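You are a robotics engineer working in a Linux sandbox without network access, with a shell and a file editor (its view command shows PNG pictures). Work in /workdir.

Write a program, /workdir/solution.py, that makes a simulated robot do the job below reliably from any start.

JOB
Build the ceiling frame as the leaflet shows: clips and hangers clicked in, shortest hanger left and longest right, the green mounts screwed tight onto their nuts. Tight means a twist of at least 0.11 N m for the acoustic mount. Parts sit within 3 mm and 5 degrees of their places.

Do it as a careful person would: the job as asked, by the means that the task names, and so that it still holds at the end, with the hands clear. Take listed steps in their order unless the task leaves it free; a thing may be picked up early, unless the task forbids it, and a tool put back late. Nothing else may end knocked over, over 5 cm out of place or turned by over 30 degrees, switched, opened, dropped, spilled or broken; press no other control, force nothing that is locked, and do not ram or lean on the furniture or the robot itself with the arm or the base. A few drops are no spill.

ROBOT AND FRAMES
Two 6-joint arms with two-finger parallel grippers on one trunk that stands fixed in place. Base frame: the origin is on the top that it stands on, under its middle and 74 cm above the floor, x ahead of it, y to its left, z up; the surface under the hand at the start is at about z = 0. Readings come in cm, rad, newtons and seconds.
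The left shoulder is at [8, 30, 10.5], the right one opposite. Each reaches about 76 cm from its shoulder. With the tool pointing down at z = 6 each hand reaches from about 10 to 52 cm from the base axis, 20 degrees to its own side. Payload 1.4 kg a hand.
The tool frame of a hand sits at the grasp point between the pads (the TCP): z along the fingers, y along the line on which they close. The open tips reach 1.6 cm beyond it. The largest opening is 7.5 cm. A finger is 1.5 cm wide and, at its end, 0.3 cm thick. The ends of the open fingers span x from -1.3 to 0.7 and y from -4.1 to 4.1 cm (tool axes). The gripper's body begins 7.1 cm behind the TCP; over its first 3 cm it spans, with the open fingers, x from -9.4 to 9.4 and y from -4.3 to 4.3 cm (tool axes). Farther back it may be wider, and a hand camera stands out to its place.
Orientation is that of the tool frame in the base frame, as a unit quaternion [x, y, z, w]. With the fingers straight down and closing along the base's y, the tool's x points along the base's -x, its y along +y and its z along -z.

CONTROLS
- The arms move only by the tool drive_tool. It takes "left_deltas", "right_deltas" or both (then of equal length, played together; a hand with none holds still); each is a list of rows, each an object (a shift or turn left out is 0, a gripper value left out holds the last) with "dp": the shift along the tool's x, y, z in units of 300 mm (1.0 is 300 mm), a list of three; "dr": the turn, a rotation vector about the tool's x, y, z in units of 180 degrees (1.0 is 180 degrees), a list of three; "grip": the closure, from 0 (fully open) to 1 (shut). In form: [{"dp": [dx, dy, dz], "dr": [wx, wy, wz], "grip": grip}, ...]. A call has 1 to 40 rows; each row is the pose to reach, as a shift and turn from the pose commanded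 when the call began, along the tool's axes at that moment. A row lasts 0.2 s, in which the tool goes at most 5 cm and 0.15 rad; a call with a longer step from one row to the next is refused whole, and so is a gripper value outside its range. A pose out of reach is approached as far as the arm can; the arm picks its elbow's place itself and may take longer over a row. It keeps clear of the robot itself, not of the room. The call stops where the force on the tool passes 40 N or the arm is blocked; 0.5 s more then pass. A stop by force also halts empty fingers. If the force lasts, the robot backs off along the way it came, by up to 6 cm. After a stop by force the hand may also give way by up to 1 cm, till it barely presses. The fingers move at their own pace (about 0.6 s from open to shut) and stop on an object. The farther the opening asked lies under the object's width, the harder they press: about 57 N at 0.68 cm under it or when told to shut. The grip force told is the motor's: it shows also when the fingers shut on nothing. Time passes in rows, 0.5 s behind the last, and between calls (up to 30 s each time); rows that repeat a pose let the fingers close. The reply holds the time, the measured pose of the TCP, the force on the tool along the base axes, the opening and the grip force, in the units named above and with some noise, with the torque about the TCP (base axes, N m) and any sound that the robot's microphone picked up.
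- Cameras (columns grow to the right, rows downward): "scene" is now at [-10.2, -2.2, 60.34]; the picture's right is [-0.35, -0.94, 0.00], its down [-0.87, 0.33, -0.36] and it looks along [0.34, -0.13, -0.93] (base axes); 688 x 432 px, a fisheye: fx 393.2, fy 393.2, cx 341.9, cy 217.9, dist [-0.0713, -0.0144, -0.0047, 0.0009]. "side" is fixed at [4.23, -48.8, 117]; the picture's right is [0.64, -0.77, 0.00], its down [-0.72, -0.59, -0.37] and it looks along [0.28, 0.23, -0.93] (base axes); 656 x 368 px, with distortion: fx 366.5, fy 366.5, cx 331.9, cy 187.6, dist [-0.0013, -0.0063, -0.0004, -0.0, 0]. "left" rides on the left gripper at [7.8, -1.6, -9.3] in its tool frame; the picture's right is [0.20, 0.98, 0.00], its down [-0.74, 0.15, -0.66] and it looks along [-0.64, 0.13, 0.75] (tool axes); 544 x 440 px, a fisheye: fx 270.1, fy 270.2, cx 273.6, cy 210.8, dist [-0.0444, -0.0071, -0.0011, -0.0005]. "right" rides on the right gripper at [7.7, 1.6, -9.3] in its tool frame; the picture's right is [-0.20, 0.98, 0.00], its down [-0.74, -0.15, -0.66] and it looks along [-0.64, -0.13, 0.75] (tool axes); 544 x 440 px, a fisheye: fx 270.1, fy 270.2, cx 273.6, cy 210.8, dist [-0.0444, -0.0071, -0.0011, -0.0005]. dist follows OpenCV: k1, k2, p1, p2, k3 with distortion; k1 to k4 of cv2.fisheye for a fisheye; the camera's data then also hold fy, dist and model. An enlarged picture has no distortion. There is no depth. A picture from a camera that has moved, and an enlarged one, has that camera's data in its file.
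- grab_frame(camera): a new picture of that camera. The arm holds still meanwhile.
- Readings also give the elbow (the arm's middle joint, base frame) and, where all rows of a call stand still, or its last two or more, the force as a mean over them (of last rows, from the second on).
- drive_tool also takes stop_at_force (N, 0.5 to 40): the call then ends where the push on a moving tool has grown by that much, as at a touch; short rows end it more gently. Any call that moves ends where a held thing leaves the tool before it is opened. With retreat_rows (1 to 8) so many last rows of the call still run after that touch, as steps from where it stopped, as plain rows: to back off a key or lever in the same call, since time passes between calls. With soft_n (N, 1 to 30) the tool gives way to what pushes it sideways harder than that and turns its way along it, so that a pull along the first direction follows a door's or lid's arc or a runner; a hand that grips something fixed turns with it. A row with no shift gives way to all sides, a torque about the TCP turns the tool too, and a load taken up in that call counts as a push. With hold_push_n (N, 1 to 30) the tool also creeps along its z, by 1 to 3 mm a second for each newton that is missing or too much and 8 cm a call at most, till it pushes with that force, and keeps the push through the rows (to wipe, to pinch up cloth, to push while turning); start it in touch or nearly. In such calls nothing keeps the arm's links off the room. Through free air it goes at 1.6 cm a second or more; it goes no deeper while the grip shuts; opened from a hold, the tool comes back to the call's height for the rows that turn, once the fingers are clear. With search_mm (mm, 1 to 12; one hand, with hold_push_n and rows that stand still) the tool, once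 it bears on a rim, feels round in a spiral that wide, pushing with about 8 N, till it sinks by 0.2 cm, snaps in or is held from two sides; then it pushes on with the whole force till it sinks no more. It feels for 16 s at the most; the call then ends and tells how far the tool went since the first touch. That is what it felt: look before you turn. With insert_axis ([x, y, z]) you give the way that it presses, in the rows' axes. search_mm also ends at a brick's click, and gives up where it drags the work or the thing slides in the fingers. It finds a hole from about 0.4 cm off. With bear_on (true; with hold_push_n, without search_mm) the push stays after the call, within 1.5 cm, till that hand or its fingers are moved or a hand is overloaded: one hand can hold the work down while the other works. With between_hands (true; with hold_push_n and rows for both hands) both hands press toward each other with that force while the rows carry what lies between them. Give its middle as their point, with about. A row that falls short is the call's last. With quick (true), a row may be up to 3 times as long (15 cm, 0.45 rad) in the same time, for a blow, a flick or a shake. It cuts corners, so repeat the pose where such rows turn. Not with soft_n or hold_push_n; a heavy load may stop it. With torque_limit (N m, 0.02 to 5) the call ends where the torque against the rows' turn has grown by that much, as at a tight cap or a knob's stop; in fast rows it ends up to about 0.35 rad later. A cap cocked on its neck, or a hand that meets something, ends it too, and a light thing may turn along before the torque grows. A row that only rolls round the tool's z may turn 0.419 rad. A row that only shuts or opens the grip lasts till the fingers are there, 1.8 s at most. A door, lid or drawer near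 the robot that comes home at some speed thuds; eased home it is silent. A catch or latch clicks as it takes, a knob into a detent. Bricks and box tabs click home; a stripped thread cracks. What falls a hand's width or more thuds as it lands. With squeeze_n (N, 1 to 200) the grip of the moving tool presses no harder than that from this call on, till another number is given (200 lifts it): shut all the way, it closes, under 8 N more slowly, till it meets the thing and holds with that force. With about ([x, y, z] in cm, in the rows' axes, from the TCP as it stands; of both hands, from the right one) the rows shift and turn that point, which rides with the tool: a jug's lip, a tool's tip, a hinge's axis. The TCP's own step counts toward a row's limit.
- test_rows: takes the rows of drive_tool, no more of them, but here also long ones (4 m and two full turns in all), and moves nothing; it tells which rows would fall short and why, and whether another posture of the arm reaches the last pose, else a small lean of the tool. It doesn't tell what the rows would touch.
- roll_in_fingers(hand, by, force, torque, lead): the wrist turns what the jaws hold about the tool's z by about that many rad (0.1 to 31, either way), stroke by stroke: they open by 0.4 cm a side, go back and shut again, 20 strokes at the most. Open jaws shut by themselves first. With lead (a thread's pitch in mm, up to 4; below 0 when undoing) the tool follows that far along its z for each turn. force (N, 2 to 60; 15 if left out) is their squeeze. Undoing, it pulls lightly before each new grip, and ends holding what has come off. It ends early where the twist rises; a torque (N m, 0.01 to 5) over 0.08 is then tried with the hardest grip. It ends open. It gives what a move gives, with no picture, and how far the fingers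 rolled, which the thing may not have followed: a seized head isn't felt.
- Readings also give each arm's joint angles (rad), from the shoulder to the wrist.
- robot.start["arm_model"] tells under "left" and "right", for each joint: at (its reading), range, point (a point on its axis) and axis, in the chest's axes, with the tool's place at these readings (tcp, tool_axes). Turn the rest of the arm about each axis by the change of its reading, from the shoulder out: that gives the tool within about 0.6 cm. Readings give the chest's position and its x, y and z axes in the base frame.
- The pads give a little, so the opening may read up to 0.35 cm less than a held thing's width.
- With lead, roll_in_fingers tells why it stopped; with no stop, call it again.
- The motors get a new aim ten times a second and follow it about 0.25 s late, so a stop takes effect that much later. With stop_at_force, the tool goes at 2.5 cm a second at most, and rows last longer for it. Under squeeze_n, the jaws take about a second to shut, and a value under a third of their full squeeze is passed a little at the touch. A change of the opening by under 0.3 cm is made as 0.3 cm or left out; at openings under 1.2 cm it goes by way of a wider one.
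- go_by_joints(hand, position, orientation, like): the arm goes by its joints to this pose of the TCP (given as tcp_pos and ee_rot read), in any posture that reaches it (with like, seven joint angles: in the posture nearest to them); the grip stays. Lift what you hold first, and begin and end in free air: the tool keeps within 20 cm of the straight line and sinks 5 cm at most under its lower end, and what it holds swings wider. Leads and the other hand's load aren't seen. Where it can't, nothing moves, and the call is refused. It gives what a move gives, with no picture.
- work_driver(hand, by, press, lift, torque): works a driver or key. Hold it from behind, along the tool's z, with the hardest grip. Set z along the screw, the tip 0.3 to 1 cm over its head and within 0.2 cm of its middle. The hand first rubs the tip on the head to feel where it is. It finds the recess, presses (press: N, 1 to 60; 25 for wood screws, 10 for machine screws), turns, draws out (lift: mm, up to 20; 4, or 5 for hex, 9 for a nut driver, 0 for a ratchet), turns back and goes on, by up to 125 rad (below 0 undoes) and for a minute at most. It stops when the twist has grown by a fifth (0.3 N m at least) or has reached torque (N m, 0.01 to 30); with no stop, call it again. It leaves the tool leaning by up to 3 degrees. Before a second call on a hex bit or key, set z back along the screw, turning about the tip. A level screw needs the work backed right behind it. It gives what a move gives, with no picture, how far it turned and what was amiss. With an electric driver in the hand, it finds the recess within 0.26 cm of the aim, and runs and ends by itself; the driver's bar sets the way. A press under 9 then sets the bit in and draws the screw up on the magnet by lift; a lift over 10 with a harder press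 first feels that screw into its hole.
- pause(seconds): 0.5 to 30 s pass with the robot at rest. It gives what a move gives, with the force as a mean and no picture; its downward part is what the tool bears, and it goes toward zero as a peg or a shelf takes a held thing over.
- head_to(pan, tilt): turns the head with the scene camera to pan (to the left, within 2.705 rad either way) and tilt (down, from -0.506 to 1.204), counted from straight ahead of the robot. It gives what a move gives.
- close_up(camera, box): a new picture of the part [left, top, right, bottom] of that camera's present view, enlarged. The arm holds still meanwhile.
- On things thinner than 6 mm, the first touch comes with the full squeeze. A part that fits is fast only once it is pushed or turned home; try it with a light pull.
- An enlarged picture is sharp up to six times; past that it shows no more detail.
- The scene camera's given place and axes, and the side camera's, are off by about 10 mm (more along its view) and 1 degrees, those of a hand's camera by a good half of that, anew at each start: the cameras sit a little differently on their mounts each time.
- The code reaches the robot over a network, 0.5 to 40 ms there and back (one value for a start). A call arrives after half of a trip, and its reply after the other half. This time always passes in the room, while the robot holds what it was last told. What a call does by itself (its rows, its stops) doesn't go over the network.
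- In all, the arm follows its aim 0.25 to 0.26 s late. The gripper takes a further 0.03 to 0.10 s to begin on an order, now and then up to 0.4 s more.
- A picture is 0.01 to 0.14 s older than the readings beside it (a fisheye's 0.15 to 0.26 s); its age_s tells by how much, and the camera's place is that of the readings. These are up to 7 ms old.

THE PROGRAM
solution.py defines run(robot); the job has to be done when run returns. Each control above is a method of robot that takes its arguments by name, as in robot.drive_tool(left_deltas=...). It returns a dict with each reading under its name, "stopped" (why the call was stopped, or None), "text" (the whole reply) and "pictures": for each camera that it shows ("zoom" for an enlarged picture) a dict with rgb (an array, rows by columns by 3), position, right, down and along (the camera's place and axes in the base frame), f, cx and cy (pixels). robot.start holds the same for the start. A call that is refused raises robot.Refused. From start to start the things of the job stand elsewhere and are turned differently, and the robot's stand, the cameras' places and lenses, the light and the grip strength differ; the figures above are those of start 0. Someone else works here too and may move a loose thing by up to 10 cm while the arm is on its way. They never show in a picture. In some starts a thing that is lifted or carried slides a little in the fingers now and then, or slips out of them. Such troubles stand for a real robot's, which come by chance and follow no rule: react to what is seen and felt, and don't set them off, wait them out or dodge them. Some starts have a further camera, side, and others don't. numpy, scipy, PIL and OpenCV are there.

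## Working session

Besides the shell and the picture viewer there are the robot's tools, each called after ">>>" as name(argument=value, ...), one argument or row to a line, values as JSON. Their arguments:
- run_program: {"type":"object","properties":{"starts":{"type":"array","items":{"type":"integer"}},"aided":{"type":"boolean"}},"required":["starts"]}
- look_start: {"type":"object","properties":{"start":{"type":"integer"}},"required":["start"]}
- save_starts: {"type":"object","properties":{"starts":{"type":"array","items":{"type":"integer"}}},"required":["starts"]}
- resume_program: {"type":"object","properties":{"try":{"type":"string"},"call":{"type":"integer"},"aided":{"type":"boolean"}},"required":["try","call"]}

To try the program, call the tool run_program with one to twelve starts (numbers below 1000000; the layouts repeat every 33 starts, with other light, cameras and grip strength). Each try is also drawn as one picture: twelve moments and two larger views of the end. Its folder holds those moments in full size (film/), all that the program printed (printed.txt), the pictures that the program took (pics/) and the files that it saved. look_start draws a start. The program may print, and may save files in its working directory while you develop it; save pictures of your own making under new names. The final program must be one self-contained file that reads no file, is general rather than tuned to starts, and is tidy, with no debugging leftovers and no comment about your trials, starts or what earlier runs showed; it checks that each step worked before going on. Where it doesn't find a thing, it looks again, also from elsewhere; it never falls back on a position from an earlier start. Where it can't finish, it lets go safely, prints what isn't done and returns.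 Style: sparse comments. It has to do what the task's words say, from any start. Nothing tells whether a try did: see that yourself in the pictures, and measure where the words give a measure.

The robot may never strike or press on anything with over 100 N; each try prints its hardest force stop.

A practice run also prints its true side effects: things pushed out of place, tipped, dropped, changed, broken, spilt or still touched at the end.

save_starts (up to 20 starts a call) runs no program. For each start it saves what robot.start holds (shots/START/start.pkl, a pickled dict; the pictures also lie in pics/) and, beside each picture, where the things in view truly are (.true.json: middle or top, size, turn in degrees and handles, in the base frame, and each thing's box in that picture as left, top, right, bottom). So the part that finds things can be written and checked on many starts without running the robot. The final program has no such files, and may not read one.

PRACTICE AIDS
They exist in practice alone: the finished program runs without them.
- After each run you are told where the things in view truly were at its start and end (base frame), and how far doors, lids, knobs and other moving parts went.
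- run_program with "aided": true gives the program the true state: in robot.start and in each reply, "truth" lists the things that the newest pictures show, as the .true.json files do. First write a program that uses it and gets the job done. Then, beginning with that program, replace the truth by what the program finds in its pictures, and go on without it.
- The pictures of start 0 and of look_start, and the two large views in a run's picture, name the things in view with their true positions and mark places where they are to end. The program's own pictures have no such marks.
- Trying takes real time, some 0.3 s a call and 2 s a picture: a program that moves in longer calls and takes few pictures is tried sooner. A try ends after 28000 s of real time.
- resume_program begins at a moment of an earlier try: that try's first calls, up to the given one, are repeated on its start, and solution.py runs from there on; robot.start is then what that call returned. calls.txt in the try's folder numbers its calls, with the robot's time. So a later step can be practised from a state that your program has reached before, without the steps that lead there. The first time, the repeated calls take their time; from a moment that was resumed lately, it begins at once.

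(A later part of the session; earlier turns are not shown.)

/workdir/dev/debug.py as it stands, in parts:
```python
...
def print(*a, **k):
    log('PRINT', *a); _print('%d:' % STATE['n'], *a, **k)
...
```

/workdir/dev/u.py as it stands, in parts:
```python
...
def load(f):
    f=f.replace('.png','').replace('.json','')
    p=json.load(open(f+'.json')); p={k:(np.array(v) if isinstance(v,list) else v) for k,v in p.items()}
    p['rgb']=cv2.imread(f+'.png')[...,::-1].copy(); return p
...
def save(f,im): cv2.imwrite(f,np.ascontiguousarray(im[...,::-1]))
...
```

View /workdir/out/m.png

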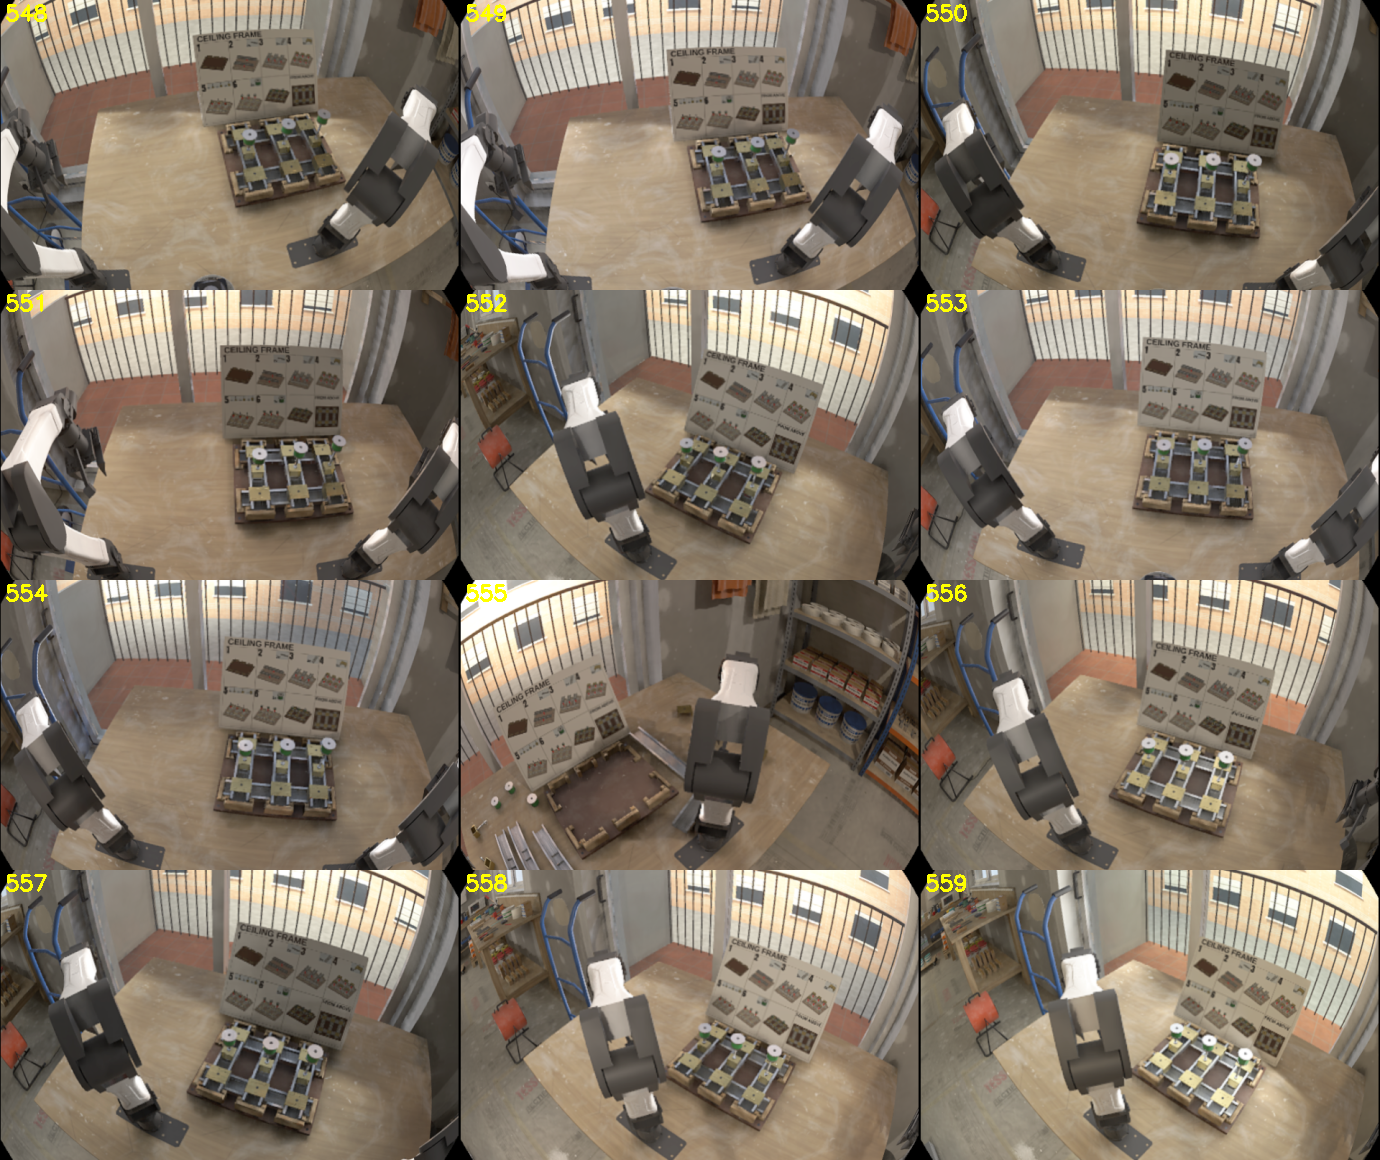

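>>> run_program(
  starts=[560,561,562,564,567,569,572,575,578,587,588,591],
  aided=false,
)

```text
start 560: the program ran to its end; ended at 2942 s after 1701 calls; force stops 0; side effects: cf clip5 on the floor; picture: runs/063_start560/film.png
truly, at the start (base frame, cm): long channel middle [34.2, -30.2, 0.9], turned -1.0 degrees; long channel middle [36.5, -38.5, 0.9], turned 1.0 degrees; short channel middle [21.3, 14.9, 0.9], turned 179.0 degrees; short channel middle [38.2, 24.3, 0.9], turned 4.0 degrees; short channel middle [28.2, 36.3, 0.9], turned 0.0 degrees; saddle clip middle [22.9, -48.3, 1.6], turned -82.0 degrees; saddle clip middle [16.0, -62.2, 1.6], turned 166.0 degrees; saddle clip middle [30.3, -46.8, 1.6], turned -91.0 degrees; saddle clip middle [25.0, -58.2, 1.6], turned -47.0 degrees; saddle clip middle [47.9, -48.9, 1.6], turned -124.0 degrees; saddle clip middle [56.2, -60.8, 1.6], turned -171.0 degrees; short hanger middle [35.6, 44.6, 1.3], turned 179.0 degrees; medium hanger middle [47.5, 41.0, 1.3], turned 81.0 degrees; long hanger middle [19.6, 46.2, 1.0], turned 53.0 degrees; acoustic mount middle [57.5, 18.6, 1.5], turned -48.0 degrees; acoustic mount middle [56.3, 27.2, 1.5], turned -121.0 degrees
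truly, at the end (base frame, cm): long channel middle [43.1, -6.9, 2.1], turned 90.0 degrees; long channel middle [28.8, -7.1, 2.1], turned 90.0 degrees; short channel middle [36.1, -17.5, 3.9], turned -180.0 degrees; short channel middle [36.0, -7.0, 3.9], turned 0.0 degrees; short channel middle [36.0, 3.5, 3.9], turned 0.0 degrees; saddle clip middle [28.7, -17.6, 3.5], turned -90.0 degrees; saddle clip middle [43.1, -17.4, 3.5], turned -89.0 degrees; saddle clip middle [28.8, -7.1, 3.5], turned -90.0 degrees; saddle clip middle [28.8, 3.4, 3.5], turned 91.0 degrees; saddle clip middle [43.1, -6.9, 3.5], turned -89.0 degrees; saddle clip middle [30.5, 91.6, -71.1], turned -103.0 degrees; short hanger middle [35.6, 44.6, 1.3], turned -179.0 degrees; medium hanger middle [47.5, 41.0, 1.3], turned 81.0 degrees; long hanger middle [19.6, 46.2, 1.0], turned 53.0 degrees; acoustic mount middle [57.5, 18.6, 1.5], turned -48.0 degrees; acoustic mount middle [56.3, 27.2, 1.5], turned -121.0 degrees
Setback: the long channel does not go in
Setback: the clip is gone
Not done: clip, short hanger, medium hanger, long hanger, mount, mount, mount

start 561: the program ran to its end; ended at 1977 s after 1197 calls; force stops 0; side effects: none; picture: runs/063_start561/film.png
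truly, at the start (base frame, cm): long channel middle [33.3, -37.6, 0.9], turned 177.0 degrees; long channel middle [24.8, -46.5, 0.9], turned -3.0 degrees; short channel middle [30.0, 5.6, 0.9], turned -5.0 degrees; short channel middle [33.1, 14.6, 0.9], turned -3.0 degrees; short channel middle [25.9, 25.4, 0.9], turned -2.0 degrees; saddle clip middle [15.7, -60.3, 1.6], turned -174.0 degrees; saddle clip middle [24.7, -71.5, 1.6], turned -103.0 degrees; saddle clip middle [30.1, -55.8, 1.6], turned -113.0 degrees; saddle clip middle [32.9, -70.3, 1.6], turned 54.0 degrees; saddle clip middle [51.2, -61.1, 1.6], turned 5.0 degrees; saddle clip middle [55.6, -70.0, 1.6], turned -142.0 degrees; short hanger middle [33.0, 35.4, 1.3], turned 150.0 degrees; medium hanger middle [51.3, 27.1, 1.3], turned 9.0 degrees; long hanger middle [20.1, 35.8, 1.0], turned 151.0 degrees; acoustic mount middle [55.7, 8.6, 1.5], turned -62.0 degrees; acoustic mount middle [48.6, 10.0, 1.5], turned -17.0 degrees
truly, at the end (base frame, cm): long channel middle [28.8, -17.0, 2.1], turned -90.0 degrees; long channel middle [43.2, -17.0, 2.1], turned -90.0 degrees; short channel middle [36.0, -27.5, 3.9], turned 0.0 degrees; short channel middle [36.0, -6.5, 3.9], turned 0.0 degrees; short channel middle [36.0, -17.0, 3.9], turned 0.0 degrees; saddle clip middle [28.8, -27.5, 3.5], turned -90.0 degrees; saddle clip middle [43.2, -27.5, 3.5], turned -90.0 degrees; saddle clip middle [28.8, -17.0, 3.5], turned -90.0 degrees; saddle clip middle [43.2, -17.0, 3.5], turned 90.0 degrees; saddle clip middle [43.2, -6.5, 3.5], turned 90.0 degrees; saddle clip middle [28.7, -6.5, 3.5], turned -90.0 degrees; short hanger middle [36.0, -6.5, 7.0], turned 0.0 degrees; medium hanger middle [36.0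, -17.0, 8.0], turned 0.0 degrees; long hanger middle [36.0, -27.5, 9.0], turned 0.0 degrees; acoustic mount middle [36.0, -6.5, 11.0], turned -85.0 degrees; acoustic mount middle [36.0, -17.0, 13.0], turned -160.0 degrees
Setback: the long channel is gone
Setback: the short hanger does not go in
Setback: the medium hanger is gone
Setback: the left hand has met something
Setback: the long hanger is gone
The ceiling frame is built.

start 562: the program ran to its end; ended at 1968 s after 1221 calls; force stops 0; side effects: none; picture: runs/063_start562/film.png
truly, at the start (base frame, cm): long channel middle [34.2, -10.5, 0.9], turned 1.0 degrees; long channel middle [41.4, -18.5, 0.9], turned -1.0 degrees; short channel middle [33.6, 36.3, 0.9], turned -170.0 degrees; short channel middle [33.0, 44.5, 0.9], turned 0.0 degrees; short channel middle [34.4, 52.5, 0.9], turned 1.0 degrees; saddle clip middle [18.7, -22.0, 1.6], turned -61.0 degrees; saddle clip middle [20.5, -32.0, 1.6], turned 116.0 degrees; saddle clip middle [36.3, -28.9, 1.6], turned -138.0 degrees; saddle clip middle [38.1, -40.7, 1.6], turned 128.0 degrees; saddle clip middle [47.3, -30.7, 1.6], turned -58.0 degrees; saddle clip middle [55.9, -36.6, 1.6], turned -77.0 degrees; short hanger middle [25.0, 62.0, 1.3], turned -46.0 degrees; medium hanger middle [43.0, 65.0, 1.3], turned 128.0 degrees; long hanger middle [13.9, 63.4, 1.0], turned 32.0 degrees; acoustic mount middle [49.8, 34.4, 1.5], turned -90.0 degrees; acoustic mount middle [54.6, 46.3, 1.5], turned -110.0 degrees
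truly, at the end (base frame, cm): long channel middle [28.8, 13.0, 2.1], turned 90.0 degrees; long channel middle [43.2, 12.9, 2.1], turned -90.0 degrees; short channel middle [36.1, 23.5, 3.9], turned 180.0 degrees; short channel middle [36.0, 13.0, 3.9], turned 0.0 degrees; short channel middle [36.0, 2.5, 3.9], turned 0.0 degrees; saddle clip middle [43.2, 12.9, 3.5], turned -90.0 degrees; saddle clip middle [28.8, 23.5, 3.5], turned -90.0 degrees; saddle clip middle [28.8, 2.5, 3.5], turned -90.0 degrees; saddle clip middle [28.8, 13.0, 3.5], turned 90.0 degrees; saddle clip middle [43.2, 2.4, 3.5], turned -90.0 degrees; saddle clip middle [43.2, 23.4, 3.5], turned 89.0 degrees; short hanger middle [36.1, 23.5, 7.0], turned -180.0 degrees; medium hanger middle [36.0, 13.0, 8.0], turned -180.0 degrees; long hanger middle [36.0, 2.5, 9.0], turned 180.0 degrees; acoustic mount middle [36.1, 23.5, 11.0], turned -119.0 degrees; acoustic mount middle [36.0, 13.0, 13.0], turned -170.0 degrees
The ceiling frame is built.

start 564: the program ran to its end; ended at 2123 s after 1286 calls; force stops 0; side effects: none; picture: runs/063_start564/film.png
truly, at the start (base frame, cm): long channel middle [32.7, -33.3, 0.9], turned 0.0 degrees; long channel middle [37.6, -42.4, 0.9], turned -6.0 degrees; short channel middle [34.5, 11.0, 0.9], turned 0.0 degrees; short channel middle [35.4, 19.8, 0.9], turned 0.0 degrees; short channel middle [41.1, 29.4, 0.9], turned -4.0 degrees; saddle clip middle [11.4, -44.7, 1.6], turned -70.0 degrees; saddle clip middle [10.2, -56.9, 1.6], turned -9.0 degrees; saddle clip middle [32.4, -53.2, 1.6], turned -117.0 degrees; saddle clip middle [16.2, -68.0, 1.6], turned -65.0 degrees; saddle clip middle [49.4, -51.2, 1.6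], turned -105.0 degrees; saddle clip middle [44.7, -59.3, 1.6], turned -58.0 degrees; short hanger middle [32.7, 38.8, 1.3], turned -8.0 degrees; medium hanger middle [50.1, 38.4, 1.3], turned -7.0 degrees; long hanger middle [19.6, 35.3, 1.0], turned 24.0 degrees; acoustic mount middle [51.1, 15.1, 1.5], turned 4.0 degrees; acoustic mount middle [51.0, 22.1, 1.5], turned -98.0 degrees
truly, at the end (base frame, cm): long channel middle [28.8, -12.0, 2.1], turned 90.0 degrees; long channel middle [43.3, -12.0, 2.1], turned 90.0 degrees; short channel middle [36.0, -22.5, 3.9], turned 0.0 degrees; short channel middle [36.0, -1.5, 3.9], turned 0.0 degrees; short channel middle [36.0, -12.0, 3.9], turned 180.0 degrees; saddle clip middle [43.3, -1.5, 3.5], turned -91.0 degrees; saddle clip middle [28.8, -22.5, 3.5], turned 90.0 degrees; saddle clip middle [28.8, -12.0, 3.5], turned -90.0 degrees; saddle clip middle [28.8, -1.5, 3.5], turned 89.0 degrees; saddle clip middle [43.3, -22.5, 3.5], turned -90.0 degrees; saddle clip middle [43.3, -12.0, 3.5], turned -91.0 degrees; short hanger middle [36.0, -1.5, 7.0], turned 0.0 degrees; medium hanger middle [36.0, -12.0, 8.0], turned -1.0 degrees; long hanger middle [36.0, -22.5, 9.0], turned 0.0 degrees; acoustic mount middle [36.0, -1.5, 11.0], turned -88.0 degrees; acoustic mount middle [36.0, -12.0, 13.0], turned 121.0 degrees
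Setback: the short channel does not go in
Setback: the short channel does not go in
Setback: the clip does not go in
Setback: the short hanger is gone
Setback: the short hanger is gone
The ceiling frame is built.

start 567: the program ran to its end; ended at 1962 s after 1174 calls; force stops 0; side effects: none; picture: runs/063_start567/film.png
truly, at the start (base frame, cm): long channel middle [36.0, -39.8, 0.9], turned 4.0 degrees; long channel middle [52.8, -48.9, 0.9], turned -178.0 degrees; short channel middle [23.7, 39.7, 0.9], turned 6.0 degrees; short channel middle [32.7, 10.6, 0.9], turned -24.0 degrees; short channel middle [33.7, 23.4, 0.9], turned -2.0 degrees; saddle clip middle [14.4, -47.9, 1.6], turned -172.0 degrees; saddle clip middle [12.8, -66.9, 1.6], turned -48.0 degrees; saddle clip middle [37.4, -58.2, 1.6], turned -120.0 degrees; saddle clip middle [32.8, -72.8, 1.6], turned -20.0 degrees; saddle clip middle [55.2, -59.0, 1.6], turned 23.0 degrees; saddle clip middle [28.2, -58.6, 1.6], turned -116.0 degrees; short hanger middle [24.4, 32.2, 3.8], turned 13.0 degrees; medium hanger middle [45.5, 34.3, 1.3], turned -124.0 degrees; long hanger middle [12.6, 17.9, 1.0], turned -161.0 degrees; acoustic mount middle [53.3, 4.8, 1.5], turned -84.0 degrees; acoustic mount middle [60.3, 14.0, 1.5], turned 105.0 degrees
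truly, at the end (base frame, cm): long channel middle [28.8, -17.0, 2.1], turned 90.0 degrees; long channel middle [43.2, -17.0, 2.1], turned -90.0 degrees; short channel middle [36.0, -17.0, 3.9], turned 180.0 degrees; short channel middle [35.9, -6.5, 3.9], turned 0.0 degrees; short channel middle [36.0, -27.5, 3.9], turned 180.0 degrees; saddle clip middle [28.8, -27.5, 3.5], turned -90.0 degrees; saddle clip middle [28.8, -6.5, 3.5], turned 90.0 degrees; saddle clip middle [43.2, -27.5, 3.5], turned -90.0 degrees; saddle clip middle [43.2, -17.0, 3.5], turned 91.0 degrees; saddle clip middle [43.2, -6.5, 3.5], turned 90.0 degrees; saddle clip middle [28.8, -17.0, 3.5], turned -90.0 degrees; short hanger middle [35.9, -6.5, 7.0], turned -180.0 degrees; medium hanger middle [36.0, -17.0, 8.0], turned 0.0 degrees; long hanger middle [36.0, -27.5, 9.0], turned 0.0 degrees; acoustic mount middle [35.9, -6.5, 11.0], turned -86.0 degrees; acoustic mount middle [36.0, -17.0, 13.0], turned 90.0 degrees
Setback: the long channel is gone
The ceiling frame is built.

start 569: the program ran to its end; ended at 2035 s after 1245 calls; force stops 0; side effects: none; picture: runs/063_start569/film.png
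truly, at the start (base frame, cm): long channel middle [33.1, -0.8, 0.9], turned -2.0 degrees; long channel middle [25.0, -8.6, 0.9], turned 178.0 degrees; short channel middle [29.9, 46.7, 0.9], turned 3.0 degrees; short channel middle [33.0, 54.5, 0.9], turned 0.0 degrees; short channel middle [35.6, 62.3, 0.9], turned 0.0 degrees; saddle clip middle [3.7, -12.0, 1.6], turned 140.0 degrees; saddle clip middle [23.5, -21.1, 1.6], turned 131.0 degrees; saddle clip middle [34.6, -22.7, 1.6], turned -13.0 degrees; saddle clip middle [23.2, -32.6, 1.6], turned 111.0 degrees; saddle clip middle [46.2, -11.0, 1.6], turned -27.0 degrees; saddle clip middle [45.6, -27.9, 1.6], turned -44.0 degrees; short hanger middle [34.3, 78.4, 1.3], turned -147.0 degrees; medium hanger middle [50.5, 69.6, 1.3], turned -11.0 degrees; long hanger middle [15.3, 75.2, 1.0], turned -23.0 degrees; acoustic mount middle [46.9, 46.3, 1.5], turned -7.0 degrees; acoustic mount middle [62.5, 50.8, 1.5], turned 33.0 degrees
truly, at the end (base frame, cm): long channel middle [28.8, 23.0, 2.1], turned -90.0 degrees; long channel middle [43.2, 23.0, 2.1], turned 90.0 degrees; short channel middle [36.0, 33.5, 3.9], turned 0.0 degrees; short channel middle [36.0, 23.0, 3.9], turned 0.0 degrees; short channel middle [36.0, 12.5, 3.9], turned 0.0 degrees; saddle clip middle [43.2, 12.5, 3.5], turned -90.0 degrees; saddle clip middle [28.8, 23.0, 3.5], turned -91.0 degrees; saddle clip middle [28.8, 33.5, 3.5], turned 90.0 degrees; saddle clip middle [28.8, 12.5, 3.5], turned -90.0 degrees; saddle clip middle [43.2, 23.0, 3.5], turned 90.0 degrees; saddle clip middle [43.2, 33.5, 3.5], turned 90.0 degrees; short hanger middle [36.0, 33.5, 7.0], turned 0.0 degrees; medium hanger middle [36.0, 23.0, 8.0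], turned 1.0 degrees; long hanger middle [36.0, 12.5, 9.0], turned 180.0 degrees; acoustic mount middle [36.0, 33.5, 11.0], turned -20.0 degrees; acoustic mount middle [36.0, 23.0, 13.0], turned 57.0 degrees
Setback: the clip does not go in
Setback: the clip does not go in
Setback: the mount is gone
Setback: the mount does not go in
The ceiling frame is built.

start 572: the program ran to its end; ended at 2016 s after 1250 calls; force stops 0; side effects: none; picture: runs/063_start572/film.png
truly, at the start (base frame, cm): long channel middle [27.4, -24.9, 0.9], turned -6.0 degrees; long channel middle [35.5, -35.9, 0.9], turned 2.0 degrees; short channel middle [34.3, 21.2, 0.9], turned 9.0 degrees; short channel middle [29.7, 29.8, 0.9], turned 2.0 degrees; short channel middle [28.6, 37.1, 0.9], turned 0.0 degrees; saddle clip middle [14.4, -45.7, 1.6], turned -60.0 degrees; saddle clip middle [4.9, -48.1, 1.6], turned 102.0 degrees; saddle clip middle [32.1, -45.5, 1.6], turned -31.0 degrees; saddle clip middle [29.0, -54.7, 1.6], turned -84.0 degrees; saddle clip middle [42.0, -44.6, 1.6], turned 87.0 degrees; saddle clip middle [37.3, -55.7, 1.6], turned -22.0 degrees; short hanger middle [30.4, 48.4, 1.3], turned 153.0 degrees; medium hanger middle [41.0, 46.5, 1.3], turned -171.0 degrees; long hanger middle [14.4, 47.1, 1.0], turned 21.0 degrees; acoustic mount middle [49.7, 23.9, 1.5], turned 87.0 degrees; acoustic mount middle [59.4, 29.3, 1.5], turned -120.0 degrees
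truly, at the end (base frame, cm): long channel middle [38.2, -2.0, 2.1], turned 90.0 degrees; long channel middle [23.8, -2.0, 2.1], turned 90.0 degrees; short channel middle [31.0, -12.5, 3.9], turned 0.0 degrees; short channel middle [31.0, -2.0, 3.9], turned 0.0 degrees; short channel middle [31.0, 8.5, 3.9], turned 0.0 degrees; saddle clip middle [38.2, 8.5, 3.5], turned 90.0 degrees; saddle clip middle [23.8, 8.5, 3.5], turned 90.0 degrees; saddle clip middle [23.8, -2.0, 3.5], turned 90.0 degrees; saddle clip middle [38.2, -12.5, 3.5], turned -90.0 degrees; saddle clip middle [23.8, -12.5, 3.5], turned 90.0 degrees; saddle clip middle [38.2, -2.0, 3.5], turned 90.0 degrees; short hanger middle [31.0, 8.5, 7.0], turned 180.0 degrees; medium hanger middle [31.0, -2.0, 8.0], turned 0.0 degrees; long hanger middle [31.0, -12.5, 9.0], turned 180.0 degrees; acoustic mount middle [31.0, 8.5, 11.0], turned 90.0 degrees; acoustic mount middle [31.0, -2.0, 13.0], turned -158.0 degrees
Setback: the long channel does not go in
Setback: the long channel does not go in
Setback: the short channel does not go in
Setback: the clip does not go in
Setback: the short hanger does not go in
Setback: the medium hanger does not go in
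Setback: the long hanger does not go in
The ceiling frame is built.

start 575: the program ran to its end; ended at 1389 s after 964 calls; force stops 0; side effects: none; picture: runs/063_start575/film.png
truly, at the start (base frame, cm): long channel middle [31.4, -30.5, 0.9], turned 4.0 degrees; long channel middle [47.7, -38.7, 0.9], turned 177.0 degrees; short channel middle [16.2, 14.5, 0.9], turned -175.0 degrees; short channel middle [34.5, 22.4, 0.9], turned 0.0 degrees; short channel middle [28.3, 30.8, 0.9], turned 3.0 degrees; saddle clip middle [18.2, -47.8, 1.6], turned -111.0 degrees; saddle clip middle [26.4, -52.0, 1.6], turned 93.0 degrees; saddle clip middle [26.3, -42.9, 1.6], turned -3.0 degrees; saddle clip middle [28.3, -63.3, 1.6], turned -11.0 degrees; saddle clip middle [55.0, -50.9, 1.6], turned 103.0 degrees; saddle clip middle [41.0, -61.8, 1.6], turned 8.0 degrees; short hanger middle [35.8, 39.8, 1.3], turned 88.0 degrees; medium hanger middle [33.6, 48.9, 1.3], turned 153.0 degrees; long hanger middle [17.4, 42.6, 1.0], turned -124.0 degrees; acoustic mount middle [50.0, 16.2, 1.5], turned -94.0 degrees; acoustic mount middle [56.9, 19.8, 1.5], turned -29.0 degrees
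truly, at the end (base frame, cm): long channel middle [43.2, -6.9, 2.1], turned 90.0 degrees; long channel middle [28.8, -7.1, 2.1], turned -90.0 degrees; short channel middle [36.0, -17.5, 3.9], turned -180.0 degrees; short channel middle [36.0, 3.5, 3.9], turned 0.0 degrees; short channel middle [35.9, -7.0, 3.9], turned 0.0 degrees; saddle clip middle [28.8, -7.1, 3.5], turned -90.0 degrees; saddle clip middle [43.2, -17.4, 3.5], turned 90.0 degrees; saddle clip middle [28.8, -17.6, 3.5], turned 91.0 degrees; saddle clip middle [28.8, 3.4, 3.5], turned 90.0 degrees; saddle clip middle [43.2, 3.6, 3.5], turned 90.0 degrees; saddle clip middle [43.2, -6.9, 3.5], turned 90.0 degrees; short hanger middle [36.0, 3.5, 7.0], turned -180.0 degrees; medium hanger middle [35.9, -7.0, 8.0], turned 1.0 degrees; long hanger middle [32.8, 33.8, 1.0], turned 119.0 degrees; acoustic mount middle [50.0, 16.2, 1.5], turned -94.0 degrees; acoustic mount middle [56.9, 19.8, 1.5], turned -29.0 degrees
Setback: the long channel is gone
Setback: the left hand has met something
Setback: the left hand has met something
Setback: the left hand has met something
Setback: the left hand has met something
Setback: the left hand has met something
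Setback: the left hand has met something
Setback: the left hand has met something
Setback: the left hand has met something
Setback: the left hand has met something
Setback: the left hand has met something
Setback: the left hand has met something
Setback: the left hand has met something
Setback: the left hand has met something
Setback: the left hand has met something
Setback: the left hand has met something
Setback: the left hand has met something
Setback: the left hand has met something
Setback: the left hand has met something
Setback: the left hand has met something
Setback: the left hand has met something
Setback: the left hand has met something
Setback: the left hand has met something
Setback: the left hand has met something
Setback: the left hand has met something
Setback: the left hand has met something
Not done: long hanger, mount, mount, mount

start 578: the program ran to its end; ended at 2154 s after 1327 calls; force stops 0; side effects: none; picture: runs/063_start578/film.png
truly, at the start (base frame, cm): long channel middle [29.0, -10.1, 0.9], turned 0.0 degrees; long channel middle [25.5, -17.9, 0.9], turned 3.0 degrees; short channel middle [28.6, 34.7, 0.9], turned 4.0 degrees; short channel middle [34.5, 43.5, 0.9], turned -4.0 degrees; short channel middle [26.7, 54.5, 0.9], turned -171.0 degrees; saddle clip middle [24.4, -34.9, 1.6], turned 131.0 degrees; saddle clip middle [30.0, -44.1, 1.6], turned 114.0 degrees; saddle clip middle [30.6, -25.3, 1.6], turned -92.0 degrees; saddle clip middle [37.7, -36.3, 1.6], turned -92.0 degrees; saddle clip middle [42.8, -25.9, 1.6], turned -77.0 degrees; saddle clip middle [48.5, -34.6, 1.6], turned 8.0 degrees; short hanger middle [32.2, 65.4, 1.3], turned 28.0 degrees; medium hanger middle [52.3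, 53.2, 1.3], turned -132.0 degrees; long hanger middle [17.5, 65.6, 1.0], turned 152.0 degrees; acoustic mount middle [51.7, 43.0, 1.5], turned -155.0 degrees; acoustic mount middle [64.0, 47.9, 1.5], turned -125.0 degrees
truly, at the end (base frame, cm): long channel middle [28.9, 13.0, 2.1], turned -90.0 degrees; long channel middle [43.2, 13.0, 2.1], turned 90.0 degrees; short channel middle [36.1, 23.5, 3.9], turned 0.0 degrees; short channel middle [36.0, 13.0, 3.9], turned 0.0 degrees; short channel middle [36.0, 2.5, 3.9], turned 180.0 degrees; saddle clip middle [28.9, 23.5, 3.5], turned 90.0 degrees; saddle clip middle [43.2, 23.5, 3.5], turned 90.0 degrees; saddle clip middle [28.9, 2.5, 3.5], turned -90.0 degrees; saddle clip middle [43.2, 13.0, 3.5], turned -90.0 degrees; saddle clip middle [43.2, 2.5, 3.5], turned -90.0 degrees; saddle clip middle [28.9, 13.0, 3.5], turned 90.0 degrees; short hanger middle [36.1, 23.5, 7.0], turned -1.0 degrees; medium hanger middle [36.0, 13.0, 8.0], turned 179.0 degrees; long hanger middle [36.0, 2.5, 9.0], turned 180.0 degrees; acoustic mount middle [36.1, 23.5, 11.0], turned -173.0 degrees; acoustic mount middle [36.0, 13.0, 13.0], turned 174.0 degrees
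Setback: the short channel is gone
Setback: the short channel is gone
The ceiling frame is built.

start 587: the program ran to its end; ended at 2005 s after 1197 calls; force stops 0; side effects: none; picture: runs/063_start587/film.png
truly, at the start (base frame, cm): long channel middle [34.5, -30.8, 0.9], turned 5.0 degrees; long channel middle [36.7, -39.6, 0.9], turned 2.0 degrees; short channel middle [25.1, 17.1, 0.9], turned 3.0 degrees; short channel middle [33.0, 25.3, 0.9], turned -2.0 degrees; short channel middle [24.3, 33.2, 0.9], turned 177.0 degrees; saddle clip middle [13.2, -45.3, 1.6], turned -5.0 degrees; saddle clip middle [9.7, -54.6, 1.6], turned -104.0 degrees; saddle clip middle [32.5, -47.5, 1.6], turned -90.0 degrees; saddle clip middle [21.5, -49.2, 1.6], turned 1.0 degrees; saddle clip middle [38.3, -47.7, 1.6], turned 92.0 degrees; saddle clip middle [31.3, -56.9, 1.6], turned 126.0 degrees; short hanger middle [21.1, 48.5, 1.3], turned 151.0 degrees; medium hanger middle [46.9, 44.3, 1.3], turned -176.0 degrees; long hanger middle [14.0, 41.1, 1.0], turned 179.0 degrees; acoustic mount middle [43.3, 15.9, 1.5], turned 82.0 degrees; acoustic mount middle [59.1, 21.7, 1.5], turned -119.0 degrees
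truly, at the end (base frame, cm): long channel middle [28.8, -7.0, 2.1], turned 90.0 degrees; long channel middle [43.2, -7.0, 2.1], turned 90.0 degrees; short channel middle [36.0, -7.0, 3.9], turned 0.0 degrees; short channel middle [36.0, 3.5, 3.9], turned 0.0 degrees; short channel middle [36.0, -17.5, 3.9], turned 0.0 degrees; saddle clip middle [43.2, 3.5, 3.5], turned -90.0 degrees; saddle clip middle [28.8, -17.5, 3.5], turned -90.0 degrees; saddle clip middle [43.2, -17.5, 3.5], turned -90.0 degrees; saddle clip middle [28.8, -7.0, 3.5], turned 90.0 degrees; saddle clip middle [28.8, 3.5, 3.5], turned 90.0 degrees; saddle clip middle [43.2, -7.0, 3.5], turned 91.0 degrees; short hanger middle [36.0, 3.5, 7.0], turned 179.0 degrees; medium hanger middle [36.0, -7.0, 8.0], turned -1.0 degrees; long hanger middle [36.0, -17.5, 9.0], turned 0.0 degrees; acoustic mount middle [36.0, 3.5, 11.0], turned -19.0 degrees; acoustic mount middle [36.0, -7.0, 13.0], turned 127.0 degrees
Setback: the long channel does not go in
The ceiling frame is built.

start 588: the program ran to its end; ended at 1773 s after 1061 calls; force stops 0; side effects: none; picture: runs/063_start588/film.png
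truly, at the start (base frame, cm): long channel middle [35.7, -39.8, 0.9], turned 2.0 degrees; long channel middle [41.7, -48.1, 0.9], turned 0.0 degrees; short channel middle [26.6, 6.5, 0.9], turned 4.0 degrees; short channel middle [32.9, 15.6, 0.9], turned 0.0 degrees; short channel middle [33.0, 22.5, 0.9], turned -1.0 degrees; saddle clip middle [10.0, -47.4, 1.6], turned -13.0 degrees; saddle clip middle [15.4, -61.8, 1.6], turned -172.0 degrees; saddle clip middle [31.9, -56.7, 1.6], turned -90.0 degrees; saddle clip middle [26.9, -64.9, 1.6], turned 152.0 degrees; saddle clip middle [47.2, -58.9, 1.6], turned -125.0 degrees; saddle clip middle [37.5, -69.0, 1.6], turned -120.0 degrees; short hanger middle [37.7, 34.0, 1.3], turned 42.0 degrees; medium hanger middle [51.3, 31.5, 1.3], turned -81.0 degrees; long hanger middle [25.7, 31.4, 1.0], turned -19.0 degrees; acoustic mount middle [48.0, 4.6, 1.5], turned -168.0 degrees; acoustic mount middle [58.7, 11.5, 1.5], turned 119.0 degrees
truly, at the end (base frame, cm): long channel middle [28.8, -17.0, 2.1], turned 90.0 degrees; long channel middle [43.2, -17.0, 2.1], turned 90.0 degrees; short channel middle [36.0, -27.5, 3.9], turned 0.0 degrees; short channel middle [36.0, -6.5, 3.9], turned 0.0 degrees; short channel middle [36.0, -17.0, 3.9], turned 0.0 degrees; saddle clip middle [28.8, -27.5, 3.5], turned 91.0 degrees; saddle clip middle [28.8, -17.0, 3.5], turned -90.0 degrees; saddle clip middle [28.8, -6.5, 3.5], turned -90.0 degrees; saddle clip middle [43.2, -27.5, 3.5], turned -90.0 degrees; saddle clip middle [43.2, -17.0, 3.5], turned -90.0 degrees; saddle clip middle [43.2, -6.5, 3.5], turned -90.0 degrees; short hanger middle [36.0, -6.5, 7.0], turned 0.0 degrees; medium hanger middle [36.0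, -17.0, 8.0], turned 180.0 degrees; long hanger middle [36.0, -27.5, 9.0], turned 0.0 degrees; acoustic mount middle [36.0, -6.5, 11.0], turned -177.0 degrees; acoustic mount middle [36.0, -17.0, 13.0], turned 112.0 degrees
The ceiling frame is built.

start 591: the program ran to its end; ended at 1940 s after 1154 calls; force stops 0; side effects: none; picture: runs/063_start591/film.png
truly, at the start (base frame, cm): long channel middle [32.3, 0.9, 0.9], turned -7.0 degrees; long channel middle [35.6, -7.6, 0.9], turned 1.0 degrees; short channel middle [30.7, 45.2, 0.9], turned 4.0 degrees; short channel middle [35.6, 53.0, 0.9], turned 4.0 degrees; short channel middle [11.1, 69.9, 0.9], turned -99.0 degrees; saddle clip middle [16.9, -15.6, 1.6], turned 40.0 degrees; saddle clip middle [26.1, -30.0, 1.6], turned -101.0 degrees; saddle clip middle [36.6, -17.4, 1.6], turned 65.0 degrees; saddle clip middle [26.8, -17.4, 1.6], turned -88.0 degrees; saddle clip middle [50.5, -17.8, 1.6], turned -178.0 degrees; saddle clip middle [47.2, -27.3, 1.6], turned -59.0 degrees; short hanger middle [23.8, 63.7, 1.3], turned -5.0 degrees; medium hanger middle [41.7, 70.9, 1.3], turned 94.0 degrees; long hanger middle [24.9, 78.6, 1.0], turned 12.0 degrees; acoustic mount middle [47.9, 44.1, 1.5], turned -113.0 degrees; acoustic mount middle [52.4, 57.4, 1.5], turned 35.0 degrees
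truly, at the end (base frame, cm): long channel middle [28.8, 23.0, 2.1], turned -90.0 degrees; long channel middle [43.2, 23.0, 2.1], turned 90.0 degrees; short channel middle [36.0, 33.5, 3.9], turned 0.0 degrees; short channel middle [36.0, 23.0, 3.9], turned 0.0 degrees; short channel middle [36.0, 12.5, 3.9], turned 180.0 degrees; saddle clip middle [28.8, 23.0, 3.5], turned 89.0 degrees; saddle clip middle [43.2, 33.5, 3.5], turned -90.0 degrees; saddle clip middle [43.2, 12.5, 3.5], turned 90.0 degrees; saddle clip middle [28.8, 33.5, 3.5], turned 89.0 degrees; saddle clip middle [28.8, 12.5, 3.5], turned 90.0 degrees; saddle clip middle [43.2, 23.0, 3.5], turned 90.0 degrees; short hanger middle [36.0, 33.5, 7.0], turned 180.0 degrees; medium hanger middle [36.0, 23.0, 8.0], turned 0.0 degrees; long hanger middle [36.0, 12.5, 9.0], turned 0.0 degrees; acoustic mount middle [36.0, 33.5, 11.0], turned -123.0 degrees; acoustic mount middle [36.0, 23.0, 13.0], turned -18.0 degrees
Setback: the short channel is gone
Setback: the clip does not go in
The ceiling frame is built.
```

```bash
cd /workdir; cmp solution.py /tmp/solution_clean3.py && echo same; grep -n "head_to" runs/063_start575/calls.txt | cut -d: -f2 | tr '\n' ';' | sed 's/ s head_to//g'; echo; sed -n 735,830p runs/063_start575/calls.txt | sed 's/ s drive_tool/ d/; s/ s close_up/ PIC/; s/ s head_to/ HEAD/' | tr '\n' ';'; echo; echo; grep -n "head_to" runs/063_start560/calls.txt | cut -d: -f2 | head -40 | tr '\n' ';' | sed 's/ s head_to//g'; python3 - <<'E'
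from PIL import Image, ImageDraw
import glob,os
fs=sorted(glob.glob('runs/063_start575/pics/*_zoom.png'),key=lambda f:int(os.path.basename(f).split('_')[0]))
print(); print([os.path.basename(f).split('_')[0] for f in fs[-70:]])
E
```

```text
same
3 4.2;5 6.2;9 12.1;16 24.6;22 34.9;27 40.1;31 44.5;40 53.4;45 58.0;51 66.0;57 70.3;142 202.0;155 220.3;157 221.5;193 303.4;226 349.7;258 390.4;284 428.4;319 472.8;349 514.0;384 559.0;420 606.1;455 653.9;512 725.3;542 772.7;622 871.9;678 958.4;737 1040.7;739 1042.0;782 1106.8;784 1108.0;845 1199.4;847 1200.6;891 1275.5;893 1276.7;955 1368.9;957 1370.1;
735 1036.5 d;736 1039.7 d;737 1040.7 HEAD;738 1040.7 PIC;739 1042.0 HEAD;740 1042.0 PIC;741 1042.0 PIC;742 1044.2 d;743 1044.2 PIC;744 1045.6 d;745 1045.7 PIC;746 1055.1 d;747 1055.1 PIC;748 1057.1 d;749 1057.1 PIC;750 1059.1 d;751 1060.8 d;752 1064.0 d;753 1064.0 PIC;754 1066.0 d;755 1066.0 PIC;756 1067.9 d;757 1069.5 d;758 1072.6 d;759 1074.0 d;760 1074.0 PIC;761 1075.9 d;762 1075.9 PIC;763 1077.8 d;764 1078.8 d;765 1080.9 d;766 1083.9 d;767 1085.6 d;768 1085.7 PIC;769 1087.6 d;770 1087.6 PIC;771 1089.6 d;772 1091.3 d;773 1094.5 d;774 1095.6 d;775 1095.6 PIC;776 1097.6 d;777 1097.6 PIC;778 1099.4 d;779 1100.5 d;780 1102.2 d;781 1105.6 d;782 1106.8 HEAD;783 1106.8 PIC;784 1108.0 HEAD;785 1108.0 PIC;786 1108.1 PIC;787 1110.2 d;788 1110.3 PIC;789 1115.3 d;790 1115.3 PIC;791 1125.6 d;792 1125.7 PIC;793 1127.6 d;794 1127.6 PIC;795 1129.3 d;796 1131.0 d;797 1132.7 d;798 1135.2 d;799 1136.3 d;800 1137.7 d;801 1138.6 d;802 1139.5 d;803 1140.4 d;804 1141.3 d;805 1142.2 d;806 1143.2 d;807 1144.1 d;808 1145.2 d;809 1147.1 d;810 1153.6 d;811 1153.6 PIC;812 1155.6 d;813 1155.6 PIC;814 1157.5 d;815 1158.7 d;816 1160.4 d;817 1162.0 d;818 1162.0 PIC;819 1164.0 d;820 1164.0 PIC;821 1166.0 d;822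 1167.5 d;823 1169.9 d;824 1169.9 PIC;825 1171.8 d;826 1171.8 PIC;827 1173.8 d;828 1175.5 d;829 1178.0 d;830 1179.3 d;

3 4.4;5 6.6;9 12.5;16 23.2;21 34.0;27 42.3;29 45.8;36 52.3;40 57.0;43 60.6;49 65.8;119 170.6;165 229.4;217 295.4;250 336.4;275 372.7;311 418.6;339 458.7;371 503.1;406 549.4;441 599.5;479 649.7;492 675.9;494 677.7;511 707.8;517 711.0;519 713.1;522 715.8;526 719.0;530 722.1;538 727.6;541 730.0;543 732.5;546 734.8;548 737.3;556 763.0;564 789.6;583 825.3;591 853.2;593 854.8;
['788', '793', '795', '796', '798', '800', '802', '804', '808', '810', '815', '817', '824', '826', '831', '833', '839', '841', '842', '844', '846', '848', '850', '868', '870', '875', '877', '881', '883', '888', '890', '896', '898', '904', '906', '907', '909', '911', '913', '915', '920', '922', '927', '929', '935', '937', '943', '945', '951', '953', '954', '956', '958', '960', '962', '979', '981', '987', '989', '994', '996', '1002', '1004', '1009', '1011', '1016', '1018', '1019', '1021', '1023']
```

View /workdir/runs/063_start575/film.png

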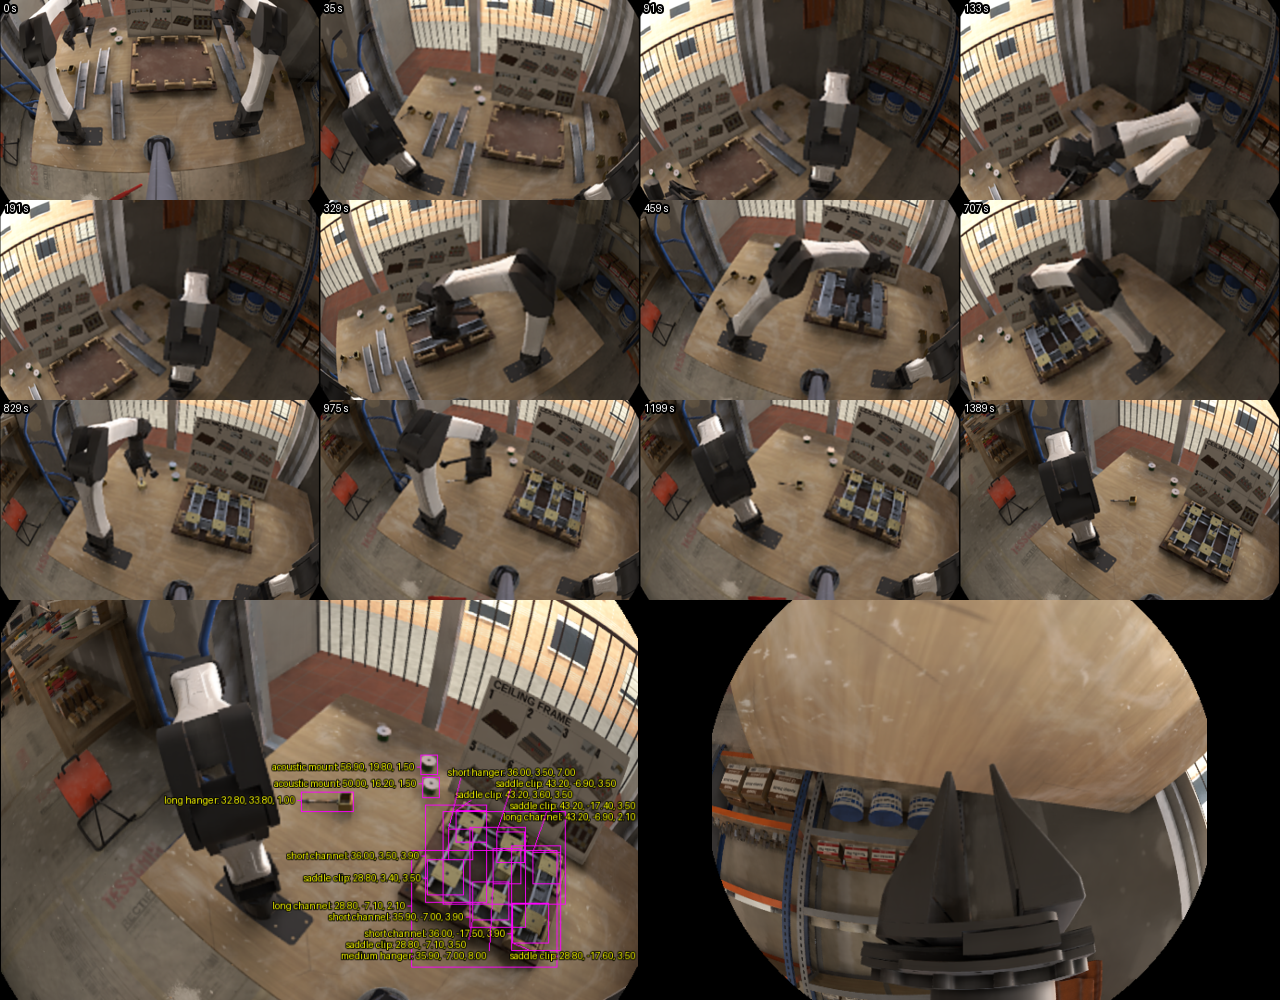

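```bash
cd /workdir; sed -n 678,736p runs/063_start575/calls.txt | sed 's/ s drive_tool/ d/; s/ s close_up/ PIC/; s/ s head_to/ HEAD/' | tr '\n' ';'; python3 - <<'E'
from PIL import Image, ImageDraw
import glob,os,json
fs=sorted(glob.glob('runs/063_start575/pics/*_zoom.png'),key=lambda f:int(os.path.basename(f).split('_')[0]))
fs=[f for f in fs if 735<=int(os.path.basename(f).split('_')[0])<=835][:30]
W,H=300,300
m=Image.new('RGB',(W*6,H*5))
for i,f in enumerate(fs):
    im=Image.open(f).convert('RGB'); im.thumbnail((W,H)); d=json.load(open(f[:-3]+'json'))
    ImageDraw.Draw(im).text((4,4),os.path.basename(f)[:3]+' '+str(d['position']),fill=(255,255,0))
    m.paste(im,((i%6)*W,(i//6)*H))
m.save('out/f575.png')
E
cat > solution.py <<'E'
def run(robot):
    print('\n'.join(l for l in robot.start['text'].split('\n') if not l.startswith(('right','chest','head'))))
E
```

```text
678 958.4 HEAD;679 958.4 PIC;680 959.7 d;681 959.8 PIC;682 961.7 d;683 961.7 PIC;684 963.5 d;685 964.6 d;686 966.3 d;687 971.7 d;688 972.9 d;689 974.0 d;690 974.9 d;691 975.9 d;692 976.8 d;693 977.7 d;694 978.6 d;695 979.5 d;696 980.5 d;697 981.8 d;698 983.7 d;699 990.5 d;700 990.5 PIC;701 992.5 d;702 992.5 PIC;703 994.5 d;704 995.6 d;705 997.3 d;706 998.9 d;707 998.9 PIC;708 1000.7 d;709 1001.6 d;710 1001.6 PIC;711 1003.6 d;712 1004.7 d;713 1006.6 d;714 1009.3 d;715 1009.3 PIC;716 1011.3 d;717 1011.3 PIC;718 1013.4 d;719 1014.3 d;720 1016.0 d;721 1018.5 d;722 1019.8 d;723 1019.8 PIC;724 1021.9 d;725 1021.9 PIC;726 1023.9 d;727 1024.9 d;728 1026.8 d;729 1029.0 d;730 1030.8 d;731 1030.8 PIC;732 1032.8 d;733 1032.8 PIC;734 1034.8 d;735 1036.5 d;736 1039.7 d;
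```

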